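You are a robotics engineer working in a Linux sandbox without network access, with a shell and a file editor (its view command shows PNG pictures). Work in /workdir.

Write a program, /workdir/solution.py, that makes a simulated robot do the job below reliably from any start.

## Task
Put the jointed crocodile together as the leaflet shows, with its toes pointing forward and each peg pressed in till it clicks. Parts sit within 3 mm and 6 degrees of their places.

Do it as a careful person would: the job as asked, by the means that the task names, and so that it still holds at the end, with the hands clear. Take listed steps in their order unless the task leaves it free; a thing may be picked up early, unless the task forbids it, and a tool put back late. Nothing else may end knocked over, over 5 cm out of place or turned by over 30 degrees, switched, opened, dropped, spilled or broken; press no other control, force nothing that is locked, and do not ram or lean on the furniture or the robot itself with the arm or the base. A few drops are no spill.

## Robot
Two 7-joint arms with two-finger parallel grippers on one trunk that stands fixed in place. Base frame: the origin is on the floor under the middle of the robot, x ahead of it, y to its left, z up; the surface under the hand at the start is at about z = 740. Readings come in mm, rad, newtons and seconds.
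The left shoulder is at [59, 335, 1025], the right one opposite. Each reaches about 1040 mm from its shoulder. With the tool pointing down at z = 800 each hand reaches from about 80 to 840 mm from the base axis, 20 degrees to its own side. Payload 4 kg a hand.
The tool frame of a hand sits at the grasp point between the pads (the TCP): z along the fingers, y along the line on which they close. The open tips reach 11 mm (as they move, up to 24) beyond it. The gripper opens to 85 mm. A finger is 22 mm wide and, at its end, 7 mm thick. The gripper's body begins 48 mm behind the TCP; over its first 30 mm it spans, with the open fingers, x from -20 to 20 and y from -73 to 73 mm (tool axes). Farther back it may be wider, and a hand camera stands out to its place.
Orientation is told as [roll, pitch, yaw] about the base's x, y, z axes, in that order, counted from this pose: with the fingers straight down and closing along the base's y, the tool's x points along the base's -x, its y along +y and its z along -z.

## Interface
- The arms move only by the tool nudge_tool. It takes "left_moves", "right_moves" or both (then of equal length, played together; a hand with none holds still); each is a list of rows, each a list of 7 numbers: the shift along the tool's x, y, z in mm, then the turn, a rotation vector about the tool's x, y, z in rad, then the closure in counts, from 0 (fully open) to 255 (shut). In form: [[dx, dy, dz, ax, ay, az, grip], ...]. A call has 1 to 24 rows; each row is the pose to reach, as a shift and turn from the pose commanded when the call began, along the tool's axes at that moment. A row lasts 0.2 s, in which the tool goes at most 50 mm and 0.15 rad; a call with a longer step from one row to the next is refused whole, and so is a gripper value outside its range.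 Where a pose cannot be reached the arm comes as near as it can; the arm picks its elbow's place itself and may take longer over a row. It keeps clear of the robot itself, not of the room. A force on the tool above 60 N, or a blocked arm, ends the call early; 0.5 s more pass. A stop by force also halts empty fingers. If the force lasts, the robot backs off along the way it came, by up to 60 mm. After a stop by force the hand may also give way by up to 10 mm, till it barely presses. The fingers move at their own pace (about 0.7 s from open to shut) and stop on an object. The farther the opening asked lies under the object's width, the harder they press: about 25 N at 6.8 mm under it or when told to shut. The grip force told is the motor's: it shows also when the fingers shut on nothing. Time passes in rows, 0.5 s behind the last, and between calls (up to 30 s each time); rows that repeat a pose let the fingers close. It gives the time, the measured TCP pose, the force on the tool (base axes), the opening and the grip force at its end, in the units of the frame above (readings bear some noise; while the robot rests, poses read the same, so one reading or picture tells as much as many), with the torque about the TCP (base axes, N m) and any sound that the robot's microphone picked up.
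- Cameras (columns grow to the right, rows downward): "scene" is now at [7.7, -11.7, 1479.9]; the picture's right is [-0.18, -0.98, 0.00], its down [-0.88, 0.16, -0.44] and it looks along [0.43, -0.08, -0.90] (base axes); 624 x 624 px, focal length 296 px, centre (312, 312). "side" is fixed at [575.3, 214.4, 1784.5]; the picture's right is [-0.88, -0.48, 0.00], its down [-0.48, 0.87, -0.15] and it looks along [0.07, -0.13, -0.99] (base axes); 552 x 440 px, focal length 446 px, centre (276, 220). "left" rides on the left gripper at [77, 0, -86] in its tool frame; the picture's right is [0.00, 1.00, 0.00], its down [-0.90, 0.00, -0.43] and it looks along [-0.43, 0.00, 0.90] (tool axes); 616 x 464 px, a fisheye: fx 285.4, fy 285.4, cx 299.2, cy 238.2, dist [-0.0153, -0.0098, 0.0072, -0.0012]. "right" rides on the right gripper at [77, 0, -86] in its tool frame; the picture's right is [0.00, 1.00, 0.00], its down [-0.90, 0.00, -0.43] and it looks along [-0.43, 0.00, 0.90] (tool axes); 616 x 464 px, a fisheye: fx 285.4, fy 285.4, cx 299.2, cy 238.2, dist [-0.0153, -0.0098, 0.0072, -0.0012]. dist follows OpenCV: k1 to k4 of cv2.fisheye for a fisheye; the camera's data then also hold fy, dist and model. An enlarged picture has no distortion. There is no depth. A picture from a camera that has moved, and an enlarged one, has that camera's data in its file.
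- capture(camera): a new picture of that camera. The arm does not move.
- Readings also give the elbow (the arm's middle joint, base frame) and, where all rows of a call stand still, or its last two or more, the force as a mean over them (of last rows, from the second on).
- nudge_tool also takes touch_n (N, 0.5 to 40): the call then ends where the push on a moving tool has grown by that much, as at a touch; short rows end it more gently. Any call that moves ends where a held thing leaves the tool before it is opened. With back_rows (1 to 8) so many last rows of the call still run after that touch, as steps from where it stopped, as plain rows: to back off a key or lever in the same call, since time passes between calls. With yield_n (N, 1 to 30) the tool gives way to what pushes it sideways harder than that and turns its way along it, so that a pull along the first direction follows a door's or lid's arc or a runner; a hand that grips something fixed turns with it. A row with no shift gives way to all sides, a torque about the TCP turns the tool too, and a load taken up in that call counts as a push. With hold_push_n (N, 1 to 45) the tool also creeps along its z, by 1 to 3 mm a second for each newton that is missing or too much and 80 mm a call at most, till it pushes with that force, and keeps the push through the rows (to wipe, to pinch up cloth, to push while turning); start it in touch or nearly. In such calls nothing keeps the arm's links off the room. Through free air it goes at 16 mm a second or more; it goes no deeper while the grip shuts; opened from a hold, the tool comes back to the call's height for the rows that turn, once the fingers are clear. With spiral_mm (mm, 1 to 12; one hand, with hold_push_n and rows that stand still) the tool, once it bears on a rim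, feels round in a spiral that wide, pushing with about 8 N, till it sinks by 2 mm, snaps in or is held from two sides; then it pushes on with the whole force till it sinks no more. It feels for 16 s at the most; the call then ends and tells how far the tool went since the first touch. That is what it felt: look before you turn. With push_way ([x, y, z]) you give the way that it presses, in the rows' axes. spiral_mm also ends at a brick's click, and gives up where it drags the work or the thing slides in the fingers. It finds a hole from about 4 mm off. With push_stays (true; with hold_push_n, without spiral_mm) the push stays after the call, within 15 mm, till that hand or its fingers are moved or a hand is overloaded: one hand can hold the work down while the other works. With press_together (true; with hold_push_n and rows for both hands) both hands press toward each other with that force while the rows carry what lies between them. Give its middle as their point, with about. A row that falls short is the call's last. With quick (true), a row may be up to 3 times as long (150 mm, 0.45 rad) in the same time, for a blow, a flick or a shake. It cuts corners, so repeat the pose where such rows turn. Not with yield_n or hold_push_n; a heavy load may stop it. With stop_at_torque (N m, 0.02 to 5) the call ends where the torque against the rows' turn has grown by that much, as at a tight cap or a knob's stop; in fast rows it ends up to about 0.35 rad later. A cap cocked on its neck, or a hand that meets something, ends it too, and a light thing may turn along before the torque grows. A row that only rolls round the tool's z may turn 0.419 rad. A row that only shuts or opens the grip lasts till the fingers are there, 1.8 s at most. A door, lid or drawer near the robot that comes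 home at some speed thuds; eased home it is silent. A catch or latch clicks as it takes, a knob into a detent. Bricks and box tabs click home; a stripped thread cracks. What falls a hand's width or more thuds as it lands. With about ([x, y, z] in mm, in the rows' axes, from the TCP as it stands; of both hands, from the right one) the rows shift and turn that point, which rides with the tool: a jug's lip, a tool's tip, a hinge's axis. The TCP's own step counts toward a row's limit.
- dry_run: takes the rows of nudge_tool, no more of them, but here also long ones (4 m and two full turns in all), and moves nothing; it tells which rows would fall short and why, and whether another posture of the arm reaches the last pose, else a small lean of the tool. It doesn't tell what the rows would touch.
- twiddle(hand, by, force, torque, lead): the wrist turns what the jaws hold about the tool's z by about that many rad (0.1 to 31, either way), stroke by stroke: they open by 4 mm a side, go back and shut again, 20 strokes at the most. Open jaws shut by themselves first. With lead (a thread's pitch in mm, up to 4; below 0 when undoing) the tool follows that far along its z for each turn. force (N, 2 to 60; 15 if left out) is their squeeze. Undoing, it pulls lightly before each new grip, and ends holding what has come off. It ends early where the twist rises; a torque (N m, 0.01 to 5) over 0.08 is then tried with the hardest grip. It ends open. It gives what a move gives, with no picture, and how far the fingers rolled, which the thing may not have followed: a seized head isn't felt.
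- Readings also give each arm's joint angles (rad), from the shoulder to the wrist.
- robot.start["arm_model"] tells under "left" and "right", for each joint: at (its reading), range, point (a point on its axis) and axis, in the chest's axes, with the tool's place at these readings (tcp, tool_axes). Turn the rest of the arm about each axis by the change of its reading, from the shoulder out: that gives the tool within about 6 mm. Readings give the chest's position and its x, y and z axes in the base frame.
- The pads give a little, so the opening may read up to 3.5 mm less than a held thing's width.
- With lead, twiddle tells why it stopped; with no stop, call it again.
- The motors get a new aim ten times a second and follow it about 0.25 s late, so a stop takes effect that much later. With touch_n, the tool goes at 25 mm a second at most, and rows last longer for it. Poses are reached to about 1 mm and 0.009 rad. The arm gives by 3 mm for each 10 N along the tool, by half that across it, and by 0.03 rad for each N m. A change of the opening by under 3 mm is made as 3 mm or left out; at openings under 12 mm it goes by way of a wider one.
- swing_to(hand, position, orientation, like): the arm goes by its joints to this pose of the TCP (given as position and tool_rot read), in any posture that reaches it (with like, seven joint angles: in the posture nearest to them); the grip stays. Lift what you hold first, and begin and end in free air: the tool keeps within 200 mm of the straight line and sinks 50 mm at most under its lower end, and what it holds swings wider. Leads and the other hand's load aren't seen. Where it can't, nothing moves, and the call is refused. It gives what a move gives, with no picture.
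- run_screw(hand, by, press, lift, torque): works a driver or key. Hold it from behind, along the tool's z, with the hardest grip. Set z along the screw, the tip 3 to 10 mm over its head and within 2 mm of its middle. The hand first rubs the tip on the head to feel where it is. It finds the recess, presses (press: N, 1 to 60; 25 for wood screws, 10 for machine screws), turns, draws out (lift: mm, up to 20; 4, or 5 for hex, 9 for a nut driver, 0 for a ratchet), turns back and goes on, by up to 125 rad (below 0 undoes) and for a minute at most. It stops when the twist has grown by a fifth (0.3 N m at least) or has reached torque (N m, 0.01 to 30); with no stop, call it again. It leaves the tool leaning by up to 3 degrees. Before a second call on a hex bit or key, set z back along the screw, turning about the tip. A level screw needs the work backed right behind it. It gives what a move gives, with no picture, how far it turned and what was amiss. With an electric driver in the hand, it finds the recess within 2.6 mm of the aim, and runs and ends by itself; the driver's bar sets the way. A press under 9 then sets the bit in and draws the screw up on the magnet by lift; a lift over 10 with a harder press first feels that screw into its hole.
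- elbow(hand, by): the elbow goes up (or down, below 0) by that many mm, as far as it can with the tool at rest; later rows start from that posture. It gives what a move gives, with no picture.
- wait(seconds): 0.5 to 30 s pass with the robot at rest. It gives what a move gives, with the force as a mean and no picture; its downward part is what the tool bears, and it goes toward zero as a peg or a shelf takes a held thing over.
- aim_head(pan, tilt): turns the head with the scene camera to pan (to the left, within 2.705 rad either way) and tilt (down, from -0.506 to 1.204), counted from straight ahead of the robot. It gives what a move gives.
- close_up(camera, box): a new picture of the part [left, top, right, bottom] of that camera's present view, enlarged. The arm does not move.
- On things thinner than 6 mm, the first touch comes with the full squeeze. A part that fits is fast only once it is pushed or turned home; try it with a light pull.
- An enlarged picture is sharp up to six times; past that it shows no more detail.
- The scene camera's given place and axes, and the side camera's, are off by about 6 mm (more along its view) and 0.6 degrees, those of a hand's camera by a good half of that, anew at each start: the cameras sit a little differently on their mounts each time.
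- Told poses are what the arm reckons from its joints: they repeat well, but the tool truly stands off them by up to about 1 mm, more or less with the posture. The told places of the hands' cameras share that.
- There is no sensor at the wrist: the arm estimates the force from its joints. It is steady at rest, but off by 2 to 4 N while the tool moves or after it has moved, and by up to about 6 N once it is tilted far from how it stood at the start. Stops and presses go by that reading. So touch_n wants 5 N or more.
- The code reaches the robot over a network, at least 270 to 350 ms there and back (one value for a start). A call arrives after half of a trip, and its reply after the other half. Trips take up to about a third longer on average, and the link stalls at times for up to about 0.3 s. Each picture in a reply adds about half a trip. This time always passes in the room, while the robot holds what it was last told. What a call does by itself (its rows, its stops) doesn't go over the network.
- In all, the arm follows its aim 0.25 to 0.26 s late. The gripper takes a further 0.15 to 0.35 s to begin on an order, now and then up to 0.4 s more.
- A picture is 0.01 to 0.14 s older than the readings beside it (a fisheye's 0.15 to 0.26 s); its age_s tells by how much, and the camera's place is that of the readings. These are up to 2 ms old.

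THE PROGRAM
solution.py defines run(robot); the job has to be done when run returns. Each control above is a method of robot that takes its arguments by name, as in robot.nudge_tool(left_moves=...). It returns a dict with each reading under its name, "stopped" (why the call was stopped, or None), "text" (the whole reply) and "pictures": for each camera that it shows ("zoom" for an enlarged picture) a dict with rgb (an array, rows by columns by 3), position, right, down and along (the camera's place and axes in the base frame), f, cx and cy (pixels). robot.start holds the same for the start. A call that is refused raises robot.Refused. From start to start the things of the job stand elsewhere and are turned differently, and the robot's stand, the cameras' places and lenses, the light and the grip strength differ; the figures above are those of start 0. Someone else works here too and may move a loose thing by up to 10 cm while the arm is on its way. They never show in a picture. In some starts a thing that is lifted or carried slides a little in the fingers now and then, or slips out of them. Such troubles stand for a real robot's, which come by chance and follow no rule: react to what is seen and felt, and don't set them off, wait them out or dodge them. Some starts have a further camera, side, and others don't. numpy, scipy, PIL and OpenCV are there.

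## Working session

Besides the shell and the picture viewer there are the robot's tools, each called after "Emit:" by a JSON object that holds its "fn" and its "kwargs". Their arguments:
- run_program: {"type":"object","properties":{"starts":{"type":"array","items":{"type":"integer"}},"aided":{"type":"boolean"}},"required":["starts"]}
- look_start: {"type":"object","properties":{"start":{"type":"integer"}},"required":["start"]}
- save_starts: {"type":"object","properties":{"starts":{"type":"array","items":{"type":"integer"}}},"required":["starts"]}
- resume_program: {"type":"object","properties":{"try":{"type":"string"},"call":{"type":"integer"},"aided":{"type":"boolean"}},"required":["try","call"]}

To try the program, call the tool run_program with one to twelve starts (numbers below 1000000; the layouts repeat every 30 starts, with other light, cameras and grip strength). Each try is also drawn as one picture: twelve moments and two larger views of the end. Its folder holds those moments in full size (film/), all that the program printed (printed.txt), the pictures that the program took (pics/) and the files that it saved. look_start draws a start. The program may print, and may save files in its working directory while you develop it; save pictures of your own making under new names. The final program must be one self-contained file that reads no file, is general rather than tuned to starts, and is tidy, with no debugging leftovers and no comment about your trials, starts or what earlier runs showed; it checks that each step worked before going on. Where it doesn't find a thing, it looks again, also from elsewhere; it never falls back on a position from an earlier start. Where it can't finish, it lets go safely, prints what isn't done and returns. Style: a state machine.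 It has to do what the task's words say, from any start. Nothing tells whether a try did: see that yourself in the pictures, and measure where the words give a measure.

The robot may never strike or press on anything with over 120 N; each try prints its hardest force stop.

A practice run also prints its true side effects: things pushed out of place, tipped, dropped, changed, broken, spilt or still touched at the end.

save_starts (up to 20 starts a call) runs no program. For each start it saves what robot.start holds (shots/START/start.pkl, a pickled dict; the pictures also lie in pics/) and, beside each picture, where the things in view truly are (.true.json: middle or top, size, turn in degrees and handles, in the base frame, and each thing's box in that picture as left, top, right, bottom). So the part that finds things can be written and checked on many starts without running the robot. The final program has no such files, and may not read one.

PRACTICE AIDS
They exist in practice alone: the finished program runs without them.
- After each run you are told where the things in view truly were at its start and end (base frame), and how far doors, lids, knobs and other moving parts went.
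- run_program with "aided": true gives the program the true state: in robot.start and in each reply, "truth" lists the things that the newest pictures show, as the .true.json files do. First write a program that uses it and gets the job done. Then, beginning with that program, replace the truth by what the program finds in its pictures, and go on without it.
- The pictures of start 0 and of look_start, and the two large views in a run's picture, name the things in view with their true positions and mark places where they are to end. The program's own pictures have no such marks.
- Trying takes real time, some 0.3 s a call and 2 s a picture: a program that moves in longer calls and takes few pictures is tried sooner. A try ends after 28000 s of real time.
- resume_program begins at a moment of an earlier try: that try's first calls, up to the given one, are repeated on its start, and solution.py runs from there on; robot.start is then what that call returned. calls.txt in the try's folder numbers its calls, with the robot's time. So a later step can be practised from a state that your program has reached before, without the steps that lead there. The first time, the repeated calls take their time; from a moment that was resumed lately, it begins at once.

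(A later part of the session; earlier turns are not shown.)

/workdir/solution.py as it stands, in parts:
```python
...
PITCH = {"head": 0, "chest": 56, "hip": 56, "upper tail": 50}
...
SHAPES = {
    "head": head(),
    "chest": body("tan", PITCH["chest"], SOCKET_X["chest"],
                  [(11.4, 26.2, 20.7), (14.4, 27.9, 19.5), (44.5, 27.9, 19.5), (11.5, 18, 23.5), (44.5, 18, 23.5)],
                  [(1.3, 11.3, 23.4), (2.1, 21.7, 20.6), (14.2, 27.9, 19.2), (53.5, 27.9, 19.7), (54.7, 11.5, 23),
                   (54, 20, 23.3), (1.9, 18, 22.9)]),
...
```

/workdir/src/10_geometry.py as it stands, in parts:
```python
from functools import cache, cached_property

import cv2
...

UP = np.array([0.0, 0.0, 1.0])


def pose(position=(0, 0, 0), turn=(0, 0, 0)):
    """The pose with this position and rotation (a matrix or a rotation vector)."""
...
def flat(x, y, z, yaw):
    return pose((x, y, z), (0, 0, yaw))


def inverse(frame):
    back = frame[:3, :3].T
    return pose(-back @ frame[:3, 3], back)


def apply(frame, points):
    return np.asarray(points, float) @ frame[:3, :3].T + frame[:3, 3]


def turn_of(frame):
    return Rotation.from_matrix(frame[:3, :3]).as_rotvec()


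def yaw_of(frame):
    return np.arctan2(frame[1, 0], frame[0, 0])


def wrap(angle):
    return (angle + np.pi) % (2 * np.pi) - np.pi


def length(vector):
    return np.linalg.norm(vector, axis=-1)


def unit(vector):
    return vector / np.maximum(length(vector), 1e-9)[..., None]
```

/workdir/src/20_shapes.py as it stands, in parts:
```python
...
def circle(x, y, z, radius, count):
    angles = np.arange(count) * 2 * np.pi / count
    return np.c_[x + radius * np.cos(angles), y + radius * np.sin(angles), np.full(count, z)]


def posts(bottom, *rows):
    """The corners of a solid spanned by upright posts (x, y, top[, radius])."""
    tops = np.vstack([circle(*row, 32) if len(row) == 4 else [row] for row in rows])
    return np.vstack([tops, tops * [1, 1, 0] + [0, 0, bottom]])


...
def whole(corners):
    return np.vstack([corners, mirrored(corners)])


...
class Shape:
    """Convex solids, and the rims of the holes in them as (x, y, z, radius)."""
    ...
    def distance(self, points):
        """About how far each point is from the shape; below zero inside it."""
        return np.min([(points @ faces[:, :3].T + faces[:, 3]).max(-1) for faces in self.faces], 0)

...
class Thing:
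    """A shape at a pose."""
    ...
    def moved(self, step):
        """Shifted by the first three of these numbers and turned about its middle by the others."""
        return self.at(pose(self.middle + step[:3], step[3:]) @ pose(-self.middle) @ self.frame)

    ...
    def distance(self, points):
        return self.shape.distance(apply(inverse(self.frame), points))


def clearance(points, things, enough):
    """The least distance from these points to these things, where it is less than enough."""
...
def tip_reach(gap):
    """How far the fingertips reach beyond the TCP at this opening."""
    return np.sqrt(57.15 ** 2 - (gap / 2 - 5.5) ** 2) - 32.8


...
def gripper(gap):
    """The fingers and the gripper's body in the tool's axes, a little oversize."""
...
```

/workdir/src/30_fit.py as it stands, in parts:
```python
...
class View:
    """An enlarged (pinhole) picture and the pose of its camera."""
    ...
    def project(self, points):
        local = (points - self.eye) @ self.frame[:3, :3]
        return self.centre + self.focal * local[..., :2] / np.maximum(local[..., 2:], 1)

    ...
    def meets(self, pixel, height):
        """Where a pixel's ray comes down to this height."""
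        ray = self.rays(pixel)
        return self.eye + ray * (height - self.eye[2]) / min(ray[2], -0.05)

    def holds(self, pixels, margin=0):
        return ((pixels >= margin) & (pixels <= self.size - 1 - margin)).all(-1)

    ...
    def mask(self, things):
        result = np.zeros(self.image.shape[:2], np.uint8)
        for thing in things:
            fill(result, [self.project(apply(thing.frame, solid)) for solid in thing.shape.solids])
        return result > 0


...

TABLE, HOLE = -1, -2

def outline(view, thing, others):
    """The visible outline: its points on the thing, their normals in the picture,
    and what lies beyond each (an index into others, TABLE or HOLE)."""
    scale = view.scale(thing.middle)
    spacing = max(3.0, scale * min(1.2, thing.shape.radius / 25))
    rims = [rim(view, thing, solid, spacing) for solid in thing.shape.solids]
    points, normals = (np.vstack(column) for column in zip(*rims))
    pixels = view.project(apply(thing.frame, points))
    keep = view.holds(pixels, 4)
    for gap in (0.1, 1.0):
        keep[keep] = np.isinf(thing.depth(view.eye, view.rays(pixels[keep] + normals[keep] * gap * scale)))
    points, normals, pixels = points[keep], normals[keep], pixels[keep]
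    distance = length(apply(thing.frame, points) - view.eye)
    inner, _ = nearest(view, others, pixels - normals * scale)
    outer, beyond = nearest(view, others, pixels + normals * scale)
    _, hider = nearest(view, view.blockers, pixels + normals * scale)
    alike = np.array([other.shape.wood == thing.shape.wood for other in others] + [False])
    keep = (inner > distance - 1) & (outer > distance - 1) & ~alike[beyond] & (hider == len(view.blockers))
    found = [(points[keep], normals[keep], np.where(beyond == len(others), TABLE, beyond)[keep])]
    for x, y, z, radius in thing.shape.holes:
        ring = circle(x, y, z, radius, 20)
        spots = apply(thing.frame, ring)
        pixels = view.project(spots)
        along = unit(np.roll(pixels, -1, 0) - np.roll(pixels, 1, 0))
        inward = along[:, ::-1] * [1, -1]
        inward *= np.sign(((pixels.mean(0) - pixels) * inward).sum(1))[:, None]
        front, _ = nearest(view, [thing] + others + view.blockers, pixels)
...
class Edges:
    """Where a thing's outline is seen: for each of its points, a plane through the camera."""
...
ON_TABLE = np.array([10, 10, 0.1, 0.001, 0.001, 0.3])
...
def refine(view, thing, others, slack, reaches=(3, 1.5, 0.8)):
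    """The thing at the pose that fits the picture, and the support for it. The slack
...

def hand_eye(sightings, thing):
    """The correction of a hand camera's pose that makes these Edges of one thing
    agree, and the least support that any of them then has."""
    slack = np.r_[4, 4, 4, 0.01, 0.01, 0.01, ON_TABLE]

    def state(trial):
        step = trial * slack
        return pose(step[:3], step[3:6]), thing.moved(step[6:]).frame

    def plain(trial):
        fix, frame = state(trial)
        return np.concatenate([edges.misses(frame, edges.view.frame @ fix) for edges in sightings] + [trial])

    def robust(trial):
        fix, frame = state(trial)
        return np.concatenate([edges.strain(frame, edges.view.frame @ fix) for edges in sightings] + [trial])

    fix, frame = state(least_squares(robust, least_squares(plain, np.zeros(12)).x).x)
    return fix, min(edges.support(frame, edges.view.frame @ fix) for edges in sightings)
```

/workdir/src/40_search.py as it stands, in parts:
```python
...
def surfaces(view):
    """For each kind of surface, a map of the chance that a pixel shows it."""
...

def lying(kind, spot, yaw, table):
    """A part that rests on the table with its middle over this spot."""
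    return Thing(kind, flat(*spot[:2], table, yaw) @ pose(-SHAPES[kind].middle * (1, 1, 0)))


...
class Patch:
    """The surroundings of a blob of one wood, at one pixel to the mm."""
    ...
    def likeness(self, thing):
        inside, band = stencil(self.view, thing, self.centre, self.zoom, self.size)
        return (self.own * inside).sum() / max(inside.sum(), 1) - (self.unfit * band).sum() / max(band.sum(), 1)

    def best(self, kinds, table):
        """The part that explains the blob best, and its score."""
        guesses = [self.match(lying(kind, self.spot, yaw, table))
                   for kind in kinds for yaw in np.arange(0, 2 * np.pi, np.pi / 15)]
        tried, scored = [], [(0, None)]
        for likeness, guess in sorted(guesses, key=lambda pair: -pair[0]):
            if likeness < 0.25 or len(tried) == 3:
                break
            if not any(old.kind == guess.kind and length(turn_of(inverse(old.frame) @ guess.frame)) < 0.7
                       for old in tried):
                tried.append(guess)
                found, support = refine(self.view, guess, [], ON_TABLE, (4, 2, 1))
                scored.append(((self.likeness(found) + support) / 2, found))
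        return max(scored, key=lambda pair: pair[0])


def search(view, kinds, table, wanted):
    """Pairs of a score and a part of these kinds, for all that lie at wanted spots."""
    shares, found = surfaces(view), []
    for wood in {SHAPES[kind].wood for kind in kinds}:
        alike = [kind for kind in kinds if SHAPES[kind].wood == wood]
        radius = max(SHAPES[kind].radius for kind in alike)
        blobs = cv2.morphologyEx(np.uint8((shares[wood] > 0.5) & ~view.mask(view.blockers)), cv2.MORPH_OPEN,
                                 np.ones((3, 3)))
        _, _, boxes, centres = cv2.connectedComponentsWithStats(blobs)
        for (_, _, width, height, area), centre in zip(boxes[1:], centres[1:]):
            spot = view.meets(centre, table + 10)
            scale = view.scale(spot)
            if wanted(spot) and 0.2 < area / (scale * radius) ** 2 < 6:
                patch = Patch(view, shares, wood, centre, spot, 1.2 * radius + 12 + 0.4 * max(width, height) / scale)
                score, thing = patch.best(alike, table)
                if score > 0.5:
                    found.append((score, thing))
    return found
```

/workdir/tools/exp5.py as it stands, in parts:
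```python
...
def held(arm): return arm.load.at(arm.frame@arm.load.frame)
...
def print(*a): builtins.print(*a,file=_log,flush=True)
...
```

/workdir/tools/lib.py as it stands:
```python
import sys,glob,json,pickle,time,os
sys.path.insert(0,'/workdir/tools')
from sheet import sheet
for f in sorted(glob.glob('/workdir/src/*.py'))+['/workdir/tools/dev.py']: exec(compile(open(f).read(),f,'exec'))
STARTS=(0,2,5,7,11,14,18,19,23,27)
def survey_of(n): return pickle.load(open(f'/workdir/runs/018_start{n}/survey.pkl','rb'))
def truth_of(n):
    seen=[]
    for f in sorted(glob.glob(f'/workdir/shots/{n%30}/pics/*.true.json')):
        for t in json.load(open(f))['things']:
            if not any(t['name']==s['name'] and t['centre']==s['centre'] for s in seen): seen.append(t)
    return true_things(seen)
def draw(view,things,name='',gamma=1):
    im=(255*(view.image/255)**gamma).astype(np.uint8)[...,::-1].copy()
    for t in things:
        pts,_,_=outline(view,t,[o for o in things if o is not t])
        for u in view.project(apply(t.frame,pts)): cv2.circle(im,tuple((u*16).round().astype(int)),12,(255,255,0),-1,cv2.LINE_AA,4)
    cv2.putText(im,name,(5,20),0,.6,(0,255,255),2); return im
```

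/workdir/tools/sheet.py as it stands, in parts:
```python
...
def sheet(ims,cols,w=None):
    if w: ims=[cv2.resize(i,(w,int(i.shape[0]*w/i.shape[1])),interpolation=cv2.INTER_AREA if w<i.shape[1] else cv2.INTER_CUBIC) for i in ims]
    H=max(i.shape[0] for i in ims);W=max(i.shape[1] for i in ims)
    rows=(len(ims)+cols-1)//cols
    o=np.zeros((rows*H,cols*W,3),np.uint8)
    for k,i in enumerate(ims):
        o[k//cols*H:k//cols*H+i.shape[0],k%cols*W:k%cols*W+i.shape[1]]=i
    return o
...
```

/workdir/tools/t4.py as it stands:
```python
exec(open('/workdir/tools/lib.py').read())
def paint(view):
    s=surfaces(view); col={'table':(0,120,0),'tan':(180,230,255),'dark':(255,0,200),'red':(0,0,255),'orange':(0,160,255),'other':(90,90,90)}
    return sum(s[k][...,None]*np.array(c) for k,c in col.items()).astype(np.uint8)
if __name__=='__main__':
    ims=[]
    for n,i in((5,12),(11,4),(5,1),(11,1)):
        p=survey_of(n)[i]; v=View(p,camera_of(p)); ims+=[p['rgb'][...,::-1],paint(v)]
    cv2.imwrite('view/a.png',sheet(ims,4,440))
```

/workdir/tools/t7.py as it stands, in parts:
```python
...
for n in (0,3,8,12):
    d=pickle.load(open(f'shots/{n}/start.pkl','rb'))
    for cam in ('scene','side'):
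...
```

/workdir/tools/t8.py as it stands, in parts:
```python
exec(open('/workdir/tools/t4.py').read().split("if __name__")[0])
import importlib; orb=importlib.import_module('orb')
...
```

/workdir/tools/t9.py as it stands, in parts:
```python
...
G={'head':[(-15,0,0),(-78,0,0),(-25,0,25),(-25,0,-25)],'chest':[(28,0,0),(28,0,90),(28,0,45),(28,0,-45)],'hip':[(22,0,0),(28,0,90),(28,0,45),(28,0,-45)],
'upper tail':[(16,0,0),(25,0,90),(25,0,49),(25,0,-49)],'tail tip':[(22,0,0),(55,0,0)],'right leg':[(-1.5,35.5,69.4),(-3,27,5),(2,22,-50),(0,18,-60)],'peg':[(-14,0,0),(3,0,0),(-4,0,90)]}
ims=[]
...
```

```bash
cd /workdir; python3 - <<'E'
s=open('src/10_geometry.py').read()
s=s.replace("from functools import cache, cached_property\n","from collections import Counter\nfrom enum import Enum\nfrom functools import cache, cached_property\nfrom itertools import product\n")
s=s.replace('''UP = np.array([0.0, 0.0, 1.0])
''','''UP = np.array([0.0, 0.0, 1.0])
LEVEL = np.array([1.0, 1.0, 0.0])
TABLE_TOP = 740.0
''')
s=s.replace('''def inverse(frame):''','''def raised(frame, height):
    return pose(UP * height) @ frame


def inverse(frame):''')
open('src/10_geometry.py','w').write(s)

s=open('src/30_fit.py').read()
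s=s.replace("TABLE, HOLE = -1, -2","BARE, HOLE = -1, -2").replace("others, TABLE or HOLE","others, BARE or HOLE").replace("len(others), TABLE, beyond","len(others), BARE, beyond")
i=s.index('def hand_eye')
s=s[:i]+'''def hand_eye(sightings, thing):
    """From pairs of a view and the thing as fitted to it: the correction of the camera's
    pose that makes them agree, and how far (mm) they then still disagree."""
    slack = np.r_[4, 4, 4, 0.01, 0.01, 0.01, ON_TABLE]
    edges = [Edges(view, found, [], 0.8) for view, found in sightings]
    sound = [np.abs(seen.misses(found.frame)) < 0.5 for seen, (_, found) in zip(edges, sightings)]

    def misses(trial):
        step = trial * slack
        fix, frame = pose(step[:3], step[3:6]), thing.moved(step[6:]).frame
        return np.concatenate([seen.misses(frame, seen.view.frame @ fix)[keep] for seen, keep in zip(edges, sound)])

    best = least_squares(lambda trial: np.r_[misses(trial), trial], np.zeros(12)).x
    return pose(*(best * slack)[:6].reshape(2, 3)), np.sqrt(np.mean(misses(best) ** 2))


def true_camera(camera, believed, true):
    """The pose from which the true points look as the believed ones do from this camera."""
    slack = np.r_[8, 8, 8, 0.012, 0.012, 0.012]
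    rays = unit(apply(inverse(camera), believed))

    def candidate(trial):
        return camera @ pose(*(trial * slack).reshape(2, 3))

    def misses(trial):
        return np.r_[np.cross(rays, apply(inverse(candidate(trial)), true)).ravel(), trial]

    return candidate(least_squares(misses, np.zeros(6), loss="soft_l1", f_scale=2).x)
'''
open('src/30_fit.py','w').write(s)

s=open('src/40_search.py').read()
s=s.replace("def lying(kind, spot, yaw, table):","def lying(kind, spot, yaw):").replace("flat(*spot[:2], table, yaw)","flat(*spot[:2], TABLE_TOP, yaw)")
s=s.replace("def best(self, kinds, table):","def best(self, kinds):").replace("lying(kind, self.spot, yaw, table))\n                   for","lying(kind, self.spot, yaw))\n                   for")
s=s.replace("def search(view, kinds, table, wanted):","def search(view, kinds, wanted):").replace("view.meets(centre, table + 10)","view.meets(centre, TABLE_TOP + 10)").replace("patch.best(alike, table)","patch.best(alike)")
s=s.replace('''"""Pairs of a score and a part of these kinds, for all that lie at wanted spots."""''','''"""The parts of these kinds that lie at wanted spots, the surest first."""''')
s=s.replace('''                if score > 0.5:
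                    found.append((score, thing))
    return found
''','''                if score > 0.58:
                    found.append((score, thing))
    return [thing for _, thing in sorted(found, key=lambda pair: -pair[0])]


def in_place(view, shares, thing):
    """Whether the thing's wood is seen where the thing should be."""
    patch = Patch(view, shares, thing.shape.wood, view.project(thing.middle), thing.middle, 1.2 * thing.shape.radius + 5)
    return patch.likeness(thing) > 0.5
''')
open('src/40_search.py','w').write(s)
E
cat > src/50_arm.py <<'E'
# ---------------------------------------------------------------------------
# The robot
# ---------------------------------------------------------------------------

DOWN = pose(turn=np.diag([-1.0, 1.0, -1.0]))
FULL_GAP = 85.2
WRIST_TO_TCP = 309.5
LONGEST_STRETCH = 708
LEAST_TURN = np.radians(0.5)
REST_JOINTS = {"left": [-0.43, -0.02, -0.16, 2.04, 0, 1.13, 0.03], "right": [-0.72, -0.02, -0.44, 2.04, 0, 1.13, 0.04]}


class Hitch(Exception):
    """A step that didn't work."""


def hand(position, heading, lean=(0, 0, 0)):
    """The tool's pose: pointing down with this heading, then leaned by this rotation vector."""
    return pose(position, lean) @ flat(0, 0, 0, heading) @ DOWN


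def lean_of(frame):
    axis = np.cross(-UP, frame[:3, 2])
    return unit(axis) * np.arctan2(length(axis), -frame[2, 2])


def heading_of(frame):
    return yaw_of(pose(turn=-lean_of(frame)) @ frame @ DOWN)


def camera_of(picture):
    return pose(picture["position"], np.column_stack([picture[axis] for axis in ("right", "down", "along")]))


def hand_skin(frame, gap):
    """Points on the gripper and the wrist, with the tool at this pose."""
    return apply(frame, np.vstack([gripper(round(gap)).skin, WRIST.skin]))


class Rig:
    """The robot with its latest readings."""

    def __init__(self, robot):
        self.robot = robot
        self.readings = robot.start

    def do(self, control, **arguments):
        try:
            reply = getattr(self.robot, control)(**arguments)
        except self.robot.Refused as refusal:
            raise Hitch(f"{control} was refused: {refusal}") from None
        if "left_position" in reply:
            self.readings = reply
        return reply

    def close_up(self, camera, lens, frame, point, radius):
        """An enlarged picture of a ball, from the camera with this lens and pose."""
        local = apply(inverse(frame), point)
        off_axis = np.arctan2(length(local[:2]), local[2])
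        angles = off_axis + np.array([-1, 1]) * np.arctan2(radius, length(local))
        near, far = lens["f"] * (angles if lens.get("model") == "fisheye" else np.tan(np.minimum(angles, 1.3)))
        size = np.array(lens["rgb"].shape[1::-1])
        side = int(np.clip(far - near, size[0] / 7, 0.8 * size.min()))
        centre = np.array([lens["cx"], lens["cy"]]) + (near + far) / 2 * unit(local[:2])
        corner = np.clip(centre - side / 2, 0, size - side).astype(int)
        return self.do("close_up", camera=camera, box=[*corner.tolist(), *(corner + side).tolist()])["pictures"]["zoom"]


class SceneCamera:
    """The head's camera, aimed at the table."""

    def __init__(self, rig):
        self.rig = rig
        rig.do("aim_head", pan=0, tilt=0.95)
        self.lens = rig.do("capture", camera="scene")["pictures"]["scene"]
        self.frame = camera_of(self.lens)

    def look(self, point, radius):
        return View(self.rig.close_up("scene", self.lens, self.frame, point, radius), self.frame)


class Arm:
    """One arm with its gripper and camera, and the thing that it holds."""

    def __init__(self, rig, side):
        self.rig = rig
        self.side = side
        self.sign = 1 if side == "left" else -1
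        self.shoulder = np.array(rig.readings["chest position"]) + (59, 335 * self.sign, 0)
        self.rest = hand((320, 400 * self.sign, 1000), np.pi + 0.24 * self.sign)
        self.height_error = 0.0
        self.lens = rig.readings["pictures"][side]
        self.mount = inverse(self.frame) @ camera_of(self.lens)
        self.calibrated = False
        self.closure = 0
        self.load = self.grip = self.load_width = None

    def reading(self, name):
        return np.array(self.rig.readings[f"{self.side}_{name}"], float)

    @property
    def frame(self):
        turn = Rotation.from_euler("xyz", self.reading("tool_rot")).as_matrix()
        return pose(self.reading("position") - UP * self.height_error, turn) @ DOWN

    @property
    def gap(self):
        return float(self.reading("finger_gap"))

    def stretch(self, frame):
        """From the shoulder to the wrist, with the tool at this pose."""
        return apply(frame, (0, 0, -WRIST_TO_TCP)) - self.shoulder

    def reaches(self, frame):
        return 280 < length(self.stretch(frame)) < LONGEST_STRETCH

    def bearing(self, point):
        x, y, _ = point - self.shoulder
        return np.arctan2(y, x)

    def roll(self, frame):
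        """About how far the wrist is rolled from the middle of its range, up to whole turns."""
        return wrap(heading_of(frame) - self.bearing(frame[:3, 3]) - np.pi)

    def route(self, targets, pace):
        """Row by row through these poses, each turn the way that the wrist's range allows."""
        joints = self.reading("joint angles")
        start, roll, frames = self.frame, -self.sign * (joints[4] + joints[6]), []
        roll += wrap(self.roll(start) - roll)
        for end in targets:
            shift, lean = end[:3, 3] - start[:3, 3], lean_of(end) - lean_of(start)
            swing = wrap(heading_of(end) - heading_of(start))
            roll += swing - wrap(self.bearing(end[:3, 3]) - self.bearing(start[:3, 3]))
            if abs(roll) > 3.5 and (abs(swing) > 0.3 or length(shift * LEVEL) > 50):
                swing, roll = swing + wrap(roll) - roll, wrap(roll)
            count = int(max(length(shift) / pace, np.hypot(swing, length(lean)) / 0.13)) + 1
            frames += [hand(start[:3, 3] + share * shift, heading_of(start) + share * swing,
                            lean_of(start) + share * lean) for share in np.arange(1, count + 1) / count]
            start = end
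        return frames

    def play(self, frames, **options):
        """Runs these poses as the rows of one call, and checks that the load is still held."""
        steps = inverse(self.frame) @ np.array(frames)
        rows = [[*step[:3, 3].tolist(), *turn_of(step).tolist(), self.closure] for step in steps]
        reply = self.rig.do("nudge_tool", **{f"{self.side}_moves": rows}, **options)
        stopped = reply["stopped"] or ""
        if self.load:
            self.load.frame = self.frame @ self.grip
            if "left the tool" in stopped or self.gap < self.load_width - 3:
                kind, self.load = self.load.kind, None
                raise Hitch(f"the {kind} left the {self.side} hand")
        if "out of reach" in reply["text"]:
            raise Hitch(f"the {self.side} arm fell short")
        if stopped and "as much as was asked" not in stopped:
            raise Hitch(f"the {self.side} arm was {stopped}")
        return reply

    def whole_steps(self, target):
        """The pose nearest to the target that the motors' steps of 1 mm and half a degree give."""
        now = self.frame
        turn = np.round(turn_of(target @ inverse(now)) / LEAST_TURN) * LEAST_TURN
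        return pose(now[:3, 3] + np.round(target[:3, 3] - now[:3, 3]), pose(turn=turn)[:3, :3] @ now[:3, :3])

    def move(self, *targets, pace=15):
        frames = self.route([self.whole_steps(target) for target in targets], pace)
        for first in range(0, len(frames), 24):
            self.play(frames[first:first + 24])

    def settle(self, target):
        """Moves to a pose and takes up what is left of the way."""
        for _ in range(3):
            if np.allclose(self.whole_steps(target), self.frame, atol=1e-4):
                break
            self.move(target)

    def lift(self, height):
        self.move(raised(self.frame, height))

    def feel(self, way, force=6):
        """Moves slowly by this shift, or till it touches something. Gives the call's reply."""
        count = min(int(length(way) / 1.5) + 1, 24)
        return self.play([pose(np.multiply(way, (row + 1) / count)) @ self.frame for row in range(count)], touch_n=force)

    def lower(self, height):
        """Feels its way down to this height of the TCP. Tells how far above it something stopped it."""
        for force in (6, 9):
            self.feel(UP * round(height - self.frame[2, 3]), force)
            if self.frame[2, 3] - height < 2:
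                break
        return self.frame[2, 3] - height

    def set_gap(self, gap):
        self.closure = int(np.clip(round((FULL_GAP - gap) * 3), 0, 255))
        self.play([self.frame])

    def squeeze(self, width):
        """Shuts the fingers on something of this width, and checks that it is there."""
        self.set_gap(width - 14)
        if not max(width - 9, 2) < self.gap < width + 5:
            raise Hitch(f"the {self.side} hand shut to {self.gap:.0f} mm, not to {width:.0f}")
        self.load_width = self.gap

    def hold(self, thing):
        self.load, self.grip = thing, inverse(self.frame) @ thing.frame

    def placing(self, frame):
        """The tool's pose that puts the load at this pose."""
        return frame @ inverse(self.grip)

    def release(self, room):
        self.load = None
        self.set_gap(max(self.gap + room, 14))

    def look(self, point, radius):
        camera = self.frame @ self.mount
        picture = self.rig.close_up(self.side, self.lens, camera, point, radius)
        return View(picture, camera, [Thing("gripper", self.frame, gripper(round(self.gap)))])

    @property
    def parked(self):
        return length(self.frame[:3, 3] - self.rest[:3, 3]) < 20

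    def untangle(self):
        """Gives the parked arm its usual posture back."""
        joints = REST_JOINTS[self.side]
        if np.abs(wrap(self.reading("joint angles") - joints)).max() > 0.6:
            angles = Rotation.from_matrix((self.rest @ DOWN)[:3, :3]).as_euler("xyz")
            self.rig.do("swing_to", hand=self.side, position=self.rest[:3, 3].tolist(), orientation=angles.tolist(),
                        like=joints)

E
cat > src/60_bench.py <<'E'
# ---------------------------------------------------------------------------
# The table and what lies on it
# ---------------------------------------------------------------------------

PIECES = ["head", "chest", "hip", "upper tail", "tail tip"]
LEGS = {"right leg": 1, "left leg": -1}
KIT = Counter(PIECES + 2 * list(LEGS) + 4 * ["peg"])
TILES = [np.array([x, y, TABLE_TOP]) for x in (620, 370, 870) for y in (-120, 120, -360, 360)]
CELL = 4
GRID = np.stack(np.meshgrid(np.arange(100, 1200, CELL), np.arange(-700, 700, CELL), [TABLE_TOP], indexing="ij"), -1)[:, :, 0]


def disc(diameter):
    return cv2.getStructuringElement(cv2.MORPH_ELLIPSE, (diameter // CELL | 1,) * 2)


def prism(name, cells, bottom, top):
    """A thing that covers the convex hull of these cells of GRID."""
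    hull = cv2.approxPolyDP(cv2.convexHull(GRID[cells][:, :2].astype(np.float32)), 2, True)[:, 0]
    return Thing(name, np.eye(4), Shape("other", [posts(bottom, *[(x, y, top) for x, y in hull])]))


class Bench:
    """The table top, the kit's parts on it, and all other things as low or tall blocks."""

    def __init__(self):
        self.parts = []
        self.top = None
        self.low, self.tall = [], []

    def part(self, kind):
        return next((part for part in self.parts if part.kind == kind), None)

    def missing(self):
        return KIT - Counter(part.kind for part in self.parts)

    def beside(self, thing, room=25):
        """The other parts that may be within this distance of a thing."""
        return [part for part in self.parts if part is not thing
                and length(part.middle - thing.middle) < part.shape.radius + thing.shape.radius + room]

    def inland(self, points):
        """How far these points are from the table's edge; below zero beyond it."""
        return -self.top.distance(points)

    def chart(self, view, shares):
        """Finds the table top in the overview, and on it whatever isn't a known part."""
        pixels = view.project(GRID).astype(np.float32)
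        bare, known = (cv2.remap(image.astype(np.float32), pixels, None, cv2.INTER_LINEAR) > 0.5
                       for image in (shares["table"], view.mask(self.parts)))
        bare = cv2.morphologyEx(np.uint8(bare), cv2.MORPH_CLOSE, disc(12)) | cv2.dilate(np.uint8(known), disc(12))
        _, labels, sizes, _ = cv2.connectedComponentsWithStats(cv2.morphologyEx(bare, cv2.MORPH_OPEN, disc(60)))
        if len(sizes) < 2:
            raise Hitch("the table isn't seen")
        self.top = prism("table", labels == 1 + sizes[1:, -1].argmax(), 0, 2 * TABLE_TOP)
        covered = np.uint8((self.inland(GRID) > 12) & (bare == 0))
        count, labels = cv2.connectedComponents(cv2.morphologyEx(covered, cv2.MORPH_OPEN, disc(20)))
        breadth = 2 * CELL * cv2.distanceTransform(covered, cv2.DIST_L2, 3)
        blobs = [labels == label for label in range(1, count)]
        self.low = [prism("low", blob, TABLE_TOP, TABLE_TOP + 25) for blob in blobs if breadth[blob].max() < 75]
        self.tall = [prism("tall", blob, TABLE_TOP, TABLE_TOP + 300) for blob in blobs if breadth[blob].max() >= 75]

    def collect(self, view, spot, radius):
        """Adds the missing parts that this view shows round a spot."""
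        blockers, known = view.blockers, None
        while self.missing() and known != len(self.parts):
            known, view.blockers = len(self.parts), blockers + self.parts
            woods = {SHAPES[kind].wood for kind in self.missing()}
            kinds = [kind for kind in SHAPES if SHAPES[kind].wood in woods]
            for thing in search(view, kinds, lambda place: length(place - spot) < radius and self.inland(place) > -25):
                if thing.kind in self.missing() and clearance(thing.skin, self.parts, 1) > -4:
                    self.parts.append(thing)

    def measure(self, view, part):
        """Fits a part on the table to a view of it. Tells whether it is there."""
        guess = lying(part.kind, part.middle, yaw_of(part.frame))
        found, support = refine(view, guess, self.beside(part), ON_TABLE, (4, 2, 0.8))
        if support < 0.6:
            for guess in search(view, [part.kind], lambda place: length(place - part.middle) < 45)[:1]:
                found, support = refine(view, guess, self.beside(part), ON_TABLE)
        if support > 0.45:
            part.frame = found.frame
        return support > 0.45

E
cat > src/70_plan.py <<'E'
# ---------------------------------------------------------------------------
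# Choosing grasps and places
# ---------------------------------------------------------------------------

CRUISE = 46
FINGER_ROOM = 10

# Between the pads: x, y, the tool's heading in degrees, the part's width there, and the
# fingertips' height over the table. A part is put in its place with the first of its grasps.
GRASPS = {
    "head": [(-15, 0, 0, 46, 5), (-78, 0, 0, 25, 3)],
    "chest": [(28, 0, 0, 56, 5), (28, 0, 90, 78, 3)],
    "hip": [(22, 0, 0, 56, 5), (28, 0, 90, 78, 3)],
    "upper tail": [(26, 0, 0, 43, 5), (24, 1, 49, 61, 3), (24, -1, -49, 61, 3), (25, 0, 90, 72, 3)],
    "tail tip": [(34, 0, 0, 28, 4), (58, 0, 0, 21, 3)],
    "peg": [(-14, 0, 180, 6, 2), (3, 0, 0, 13, 2), (-4, 0, 90, 35, 2)],
    **{kind: [(x, side * y, side * heading, width, 2)
              for x, y, heading, width in ((-1.5, 35.5, 69.4, 39), (2.4, 24.1, -55, 31), (-2.9, 26.2, 5, 63))]
       for kind, side in LEGS.items()},
}

STATION = dict(zip(PIECES, np.cumsum([0] + [PITCH[kind] for kind in PIECES[:-1]])))
SITE = Shape("other", [whole(posts(-50, (-102, 22, 99), (-40, 50, 99), (215, 46, 99), (285, 16, 99))),
                       whole(posts(-50, (-12, 88, 99), (120, 88, 99)))])


class Grasp:
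    """A way to hold a part. To gain reach, the tool may be turned on the part by a twist,
    leaned with its camera on top, and tilted toward one finger (all in degrees)."""

    def __init__(self, kind, number=0, flip=0, lean=0, twist=0, tilt=0):
        x, y, heading, self.width, height = GRASPS[kind][number]
        self.name = (kind, number, flip, lean)
        self.effort = number / 2 + lean / 12 + abs(twist) / 6 + abs(tilt) / 2
        heading, lean, tilt = np.radians([heading + flip + twist, lean, tilt])
        corner = 11 * np.sin(lean)
        height += corner + (self.width / 2 + 12) * abs(np.sin(tilt))
        tips = hand((x, y, height), heading) @ pose((corner, 0, 0), (0, lean, 0)) @ pose(turn=(tilt, 0, 0))
        self.tool = tips @ pose((0, 0, -tip_reach(self.width)))
        self.opening = min(self.width + FINGER_ROOM + abs(twist) / 2, FULL_GAP)


@cache
def all_grasps(kind):
    ways = product(range(len(GRASPS[kind])), (0, 180), (0, 12, 24, 36, 44, 50), (0, 14, -14), (0, 8, -8))
    return sorted((Grasp(kind, *way) for way in ways), key=lambda grasp: grasp.effort)


def crowding(bench, tool, gap, part=None):
    """A cost for how near the hand at this pose comes to other things than this part."""
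    skin = hand_skin(tool, gap)
    beside = clearance(skin, [other for other in bench.parts if other is not part] + bench.low, 6)
    headroom = clearance(skin, bench.tall, 30)
    return (6 - beside) / 2 + 10 * (beside < 0) + (30 - headroom) / 5 + 100 * (headroom < 5)


def best_grasp(bench, arms, part, grasps, tried):
    """The cheapest of these grasps, as its cost, the arm and the grasp."""
    best = (100, None, None)
    for grasp, arm in product(grasps, arms):
        tool = part.frame @ grasp.tool
        cost = grasp.effort + 3 * tried[arm.side, grasp.name] + max(length(arm.stretch(tool)) - 500, 0) / 150
        if cost < best[0] and arm.reaches(tool) and arm.reaches(raised(tool, CRUISE)):
            cost += crowding(bench, tool, grasp.opening, part)
            best = min(best, (cost, arm, grasp), key=lambda choice: choice[0])
    return best


def shortfall(distances, wanted):
    return np.maximum(wanted - distances, 0)


def distance_to(things, points):
    return np.min([thing.distance(points) for thing in things] + [np.full(points.shape[:-1], np.inf)], 0)


def span(arm, points):
    return length((points - arm.shoulder) * LEVEL)


def best_site(bench, arms):
    """The head's pose: in reach of both hands, clear of edges and obstacles, with few parts in the way."""
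    spots = GRID[50:150:4, 115:235:4].reshape(-1, 3)
    border = np.vstack([solid[solid[:, 2] > 0] * LEVEL for solid in SITE.solids] + [[(50, 0, 0), (150, 0, 0)]]) + 5 * UP
    hands = np.array([(-15, 0, 5), (30, 55, 5), (30, -55, 5), (82, 55, 5), (82, -55, 5), (215, 0, 5)])
    choices = []
    for yaw in np.arange(0, 2 * np.pi, np.pi / 12):
        turn = flat(0, 0, 0, yaw)
        edge, work = (spots[:, None] + apply(turn, points) for points in (border, hands))
        cost = (shortfall(bench.inland(edge), 35) / 8 + shortfall(bench.inland(work), 130).mean(1)[:, None] / 15
                + shortfall(distance_to(bench.low + bench.tall, edge), 10) / 2).max(1)
        cost += shortfall(distance_to(bench.tall, work), 135).max(1) / 8
        for arm in arms:
            cost += shortfall(-span(arm, work), -670).max(1) / 8
        for part in bench.parts:
            if part.kind != "head":
                middle = apply(inverse(turn), part.middle - spots)
                cost += np.clip((0.8 * part.shape.radius - SITE.distance(middle)) / 12, 0, 1)
        choices.append((cost.min(), flat(*spots[cost.argmin()], yaw)))
    return min(choices, key=lambda choice: choice[0])[1]


def free_spot(bench, site, arm):
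    """The tool's pose that sets the arm's load down off the site, where it is easy to take again."""
    part, radius = arm.load, arm.load.shape.radius
    spots = GRID[40:180:3, 60:290:3].reshape(-1, 3) + 5 * UP
    others = [other for other in bench.parts if other is not part]
    room = np.min([length(spots - other.middle) - 0.8 * other.shape.radius for other in others]
                  + [distance_to(bench.low, spots)], 0)
    cost = (length((spots - part.middle) * LEVEL) / 150 + shortfall(room, radius + 32) / 6
            + shortfall(Thing("site", site, SITE).distance(spots), radius + 8) / 2
            + shortfall(bench.inland(spots), radius + 55) / 5 + shortfall(distance_to(bench.tall, spots), 140) / 8
            + shortfall(-span(arm, spots), -665) / 4 + shortfall(span(arm, spots), 380) / 20)
    choices = []
    for index in np.argsort(cost)[:120:3]:
        tool = pose((spots[index] - part.middle) * LEVEL - UP * (part.skin[:, 2].min() - TABLE_TOP)) @ arm.frame
        choices.append((cost[index] + crowding(bench, tool, arm.gap + FINGER_ROOM, part) + 50 * (not arm.reaches(tool)), tool))
    return min(choices, key=lambda choice: choice[0])[1]


def meeting_point(bench):
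    """Where the hands pass a peg: before the robot's middle, over as bare a stretch of table as there is."""
    spots = GRID[85:120:3, 150:201:3].reshape(-1, 3) + 5 * UP
    cost = (shortfall(distance_to(bench.parts + bench.low, spots), 70) + shortfall(bench.inland(spots), 180)
            + shortfall(distance_to(bench.tall, spots), 160) * 2 + np.abs(spots[:, 1]) / 10)
    return spots[cost.argmin()] + 50 * UP


def viewpoint(bench, arms, point, height):
    """An arm and a pose of its tool over this point, for a look at it."""
    choices = []
    for arm, turn, back in product(arms, (0, 1.5, -1.5, 3), (0, 60, 120)):
        tool = hand((*point[:2], TABLE_TOP + height), arm.bearing(point) + np.pi + turn)
        tool = pose(back * unit((arm.shoulder - point) * LEVEL)) @ tool
        cost = abs(turn) / 3 + back / 20 + span(arm, point) / 300 + arm.parked + 100 * (not arm.reaches(tool))
        choices.append((cost + crowding(bench, tool, FULL_GAP), arm, tool))
    return min(choices, key=lambda choice: choice[0])

E
cat > tools/t10.py <<'E'
exec(open('/workdir/tools/t4.py').read().split("if __name__")[0])
class FakeRig:
    def __init__(s,n): s.readings=pickle.load(open(f'shots/{n}/start.pkl','rb'))
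def px(p): p=np.asarray(p); return np.stack([(650-p[...,1])/2.5,(1200-p[...,0])/2.5],-1)
def topdown(view,img,z=740,step=2.5):
    xs=np.arange(1200,100,-step); ys=np.arange(650,-650,-step)
    P=np.dstack([*np.meshgrid(xs,ys,indexing='ij'),np.full((len(xs),len(ys)),z)])
    return cv2.remap(img,view.project(P).astype(np.float32),None,cv2.INTER_LINEAR)
def poly(im,t,c):
    for s in t.shape.solids: cv2.polylines(im,[cv2.convexHull(px(apply(t.frame,s)).astype(np.int32))],True,c,1)
ims=[]
for n in STARTS:
    S=survey_of(n); p=S[1]; v=View(p,camera_of(p)); im=topdown(v,(255*(p['rgb']/255)**.7).astype(np.uint8)[...,::-1].copy())
    t0=time.time(); B=Bench(); sh=surfaces(v); B.chart(v,sh)
    for q,c in zip(S[2:],[(x,y,740) for x in(370,620,870) for y in(-360,-120,120,360)]): B.collect(View(q,camera_of(q)),np.array(c),180)
    t1=time.time(); B.chart(v,sh); t2=time.time()
    rig=FakeRig(n); arms=[Arm(rig,s) for s in('left','right')]
    site=best_site(B,arms); t3=time.time()
    lk=[Patch(v,sh,t.shape.wood,v.project(t.middle),t.middle,1.2*t.shape.radius+5).likeness(t) for t in B.parts]
    print(n,dict(B.missing()),np.round([t1-t0,t2-t1,t3-t2],1),len(B.low),len(B.tall),'like',np.sort(lk)[:5].round(2))
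    poly(im,B.top,(0,255,0)); poly(im,Thing('s',site,SITE),(255,255,0))
    for t in B.low: poly(im,t,(0,255,255))
    for t in B.tall: poly(im,t,(0,0,255))
    for t in B.parts:
        c=best_grasp(B,arms,t,[Grasp(t.kind)],Counter())[0]
        cv2.putText(im,f'{c:.0f}',tuple(px(t.middle).astype(int)+(8,0)),0,.4,(255,255,255),1)
    cv2.circle(im,tuple(px(meeting_point(B)).astype(int)),4,(255,0,255),2)
    cv2.putText(im,str(n),(5,20),0,.7,(0,255,255),2); ims.append(im)
cv2.imwrite('view/a.png',sheet(ims,4,490))
E
python3 tools/t10.py
```

```text
0 {} [5.2 0.  0.2] 2 2 like [0.49 0.56 0.57 0.66 0.68]
2 {} [5.5 0.  0.3] 6 1 like [0.47 0.5  0.55 0.57 0.65]
5 {} [5.7 0.  0.3] 4 2 like [0.44 0.52 0.54 0.6  0.61]
7 {} [5.1 0.  0.2] 1 2 like [0.49 0.52 0.53 0.63 0.64]
11 {} [5.2 0.  0.2] 1 2 like [0.47 0.52 0.57 0.59 0.61]
14 {} [6.8 0.  0.2] 2 1 like [0.45 0.49 0.57 0.6  0.64]
18 {} [8.8 0.  0.2] 4 2 like [0.44 0.53 0.54 0.57 0.61]
19 {} [4.6 0.  0.2] 2 1 like [0.5  0.51 0.55 0.56 0.61]
23 {} [5.  0.  0.2] 1 2 like [0.52 0.59 0.62 0.62 0.63]
27 {} [4.9 0.  0.2] 1 2 like [0.42 0.47 0.49 0.56 0.69]
```

View /workdir/view/a.png

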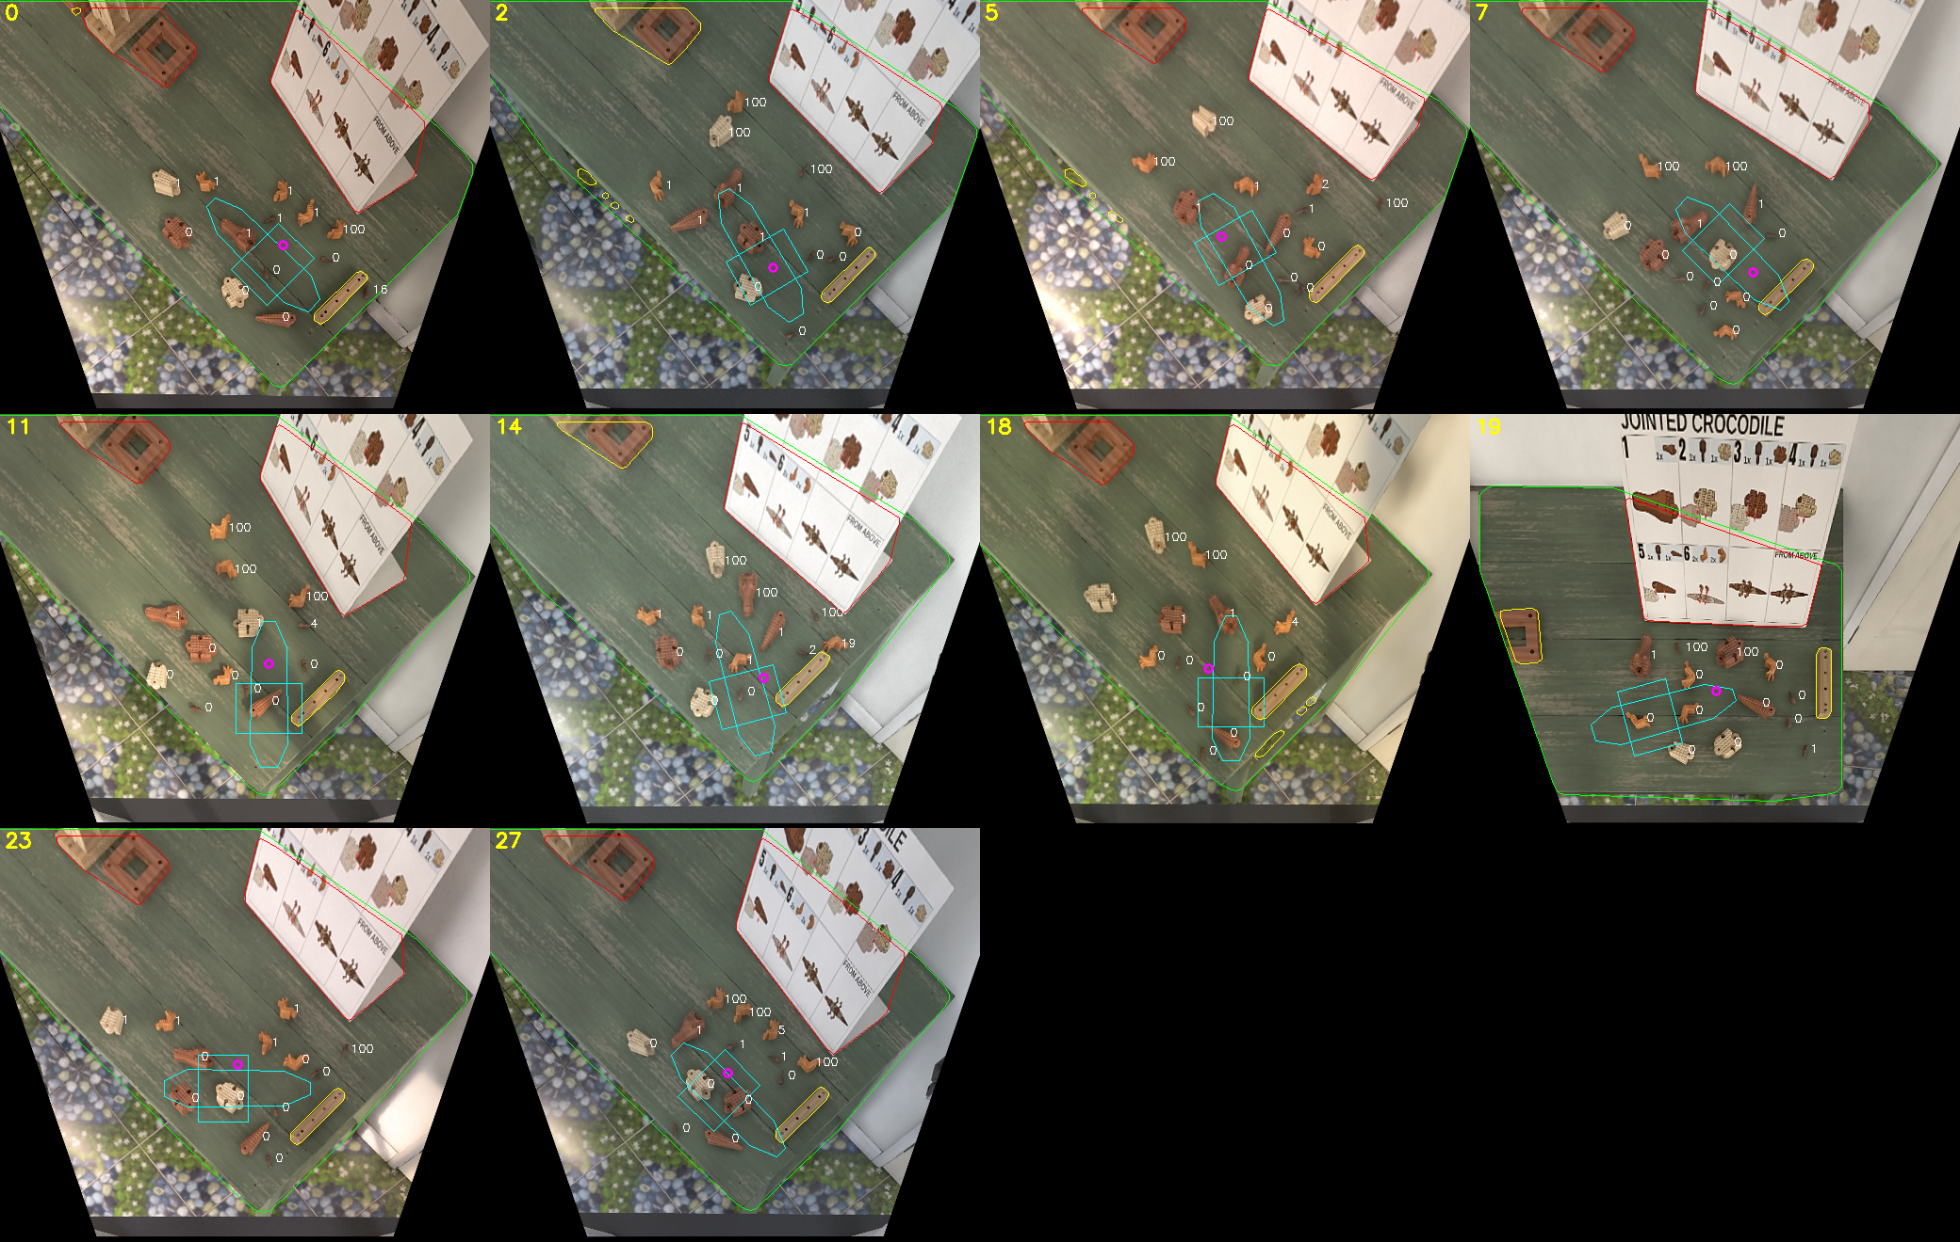

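```bash
cd /workdir; grep -n -i -E "down|depth|snap|heard|^\['" runs/014_start25/printed.txt | cut -c1-330 | head -20
```

```text
32:down stopped in row 6 (left hand): the force on the tool changed by as much as was asked; the commanded pose now lies on the row's line, as far along as the tool got ["left joints allow a turn about the tool's z of: [4.712, -3.665]", "stopped in row 6 (left hand): the force on the tool changed by as much as was asked; the com
33: depth 3.0971027338225596 [ 1.8 -1.4  1.4]
34:down stopped in row 13 (left hand): the force on the tool changed by as much as was asked; the commanded pose now lies on the row's line, as far along as the tool got ["left joints allow a turn about the tool's z of: [4.712, -3.665]", "stopped in row 13 (left hand): the force on the tool changed by as much as was asked; the c
35: depth 14.195890716674619 [ 0.7  0.  -0.9]
36:down stopped in row 15 (left hand): the force on the tool changed by as much as was asked; the commanded pose now lies on the row's line, as far along as the tool got ["left joints allow a turn about the tool's z of: [4.712, -3.665]", 'heard: snap', "stopped in row 15 (left hand): the force on the tool changed by as much as w
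37: depth 23.61487319306422 [-1.4  0.8  3.7]
50:down stopped in row 18 (left hand): the force on the tool changed by as much as was asked; the commanded pose now lies on the row's line, as far along as the tool got ["left joints allow a turn about the tool's z of: [5.411, -3.316]", "stopped in row 18 (left hand): the force on the tool changed by as much as was asked; the c
```

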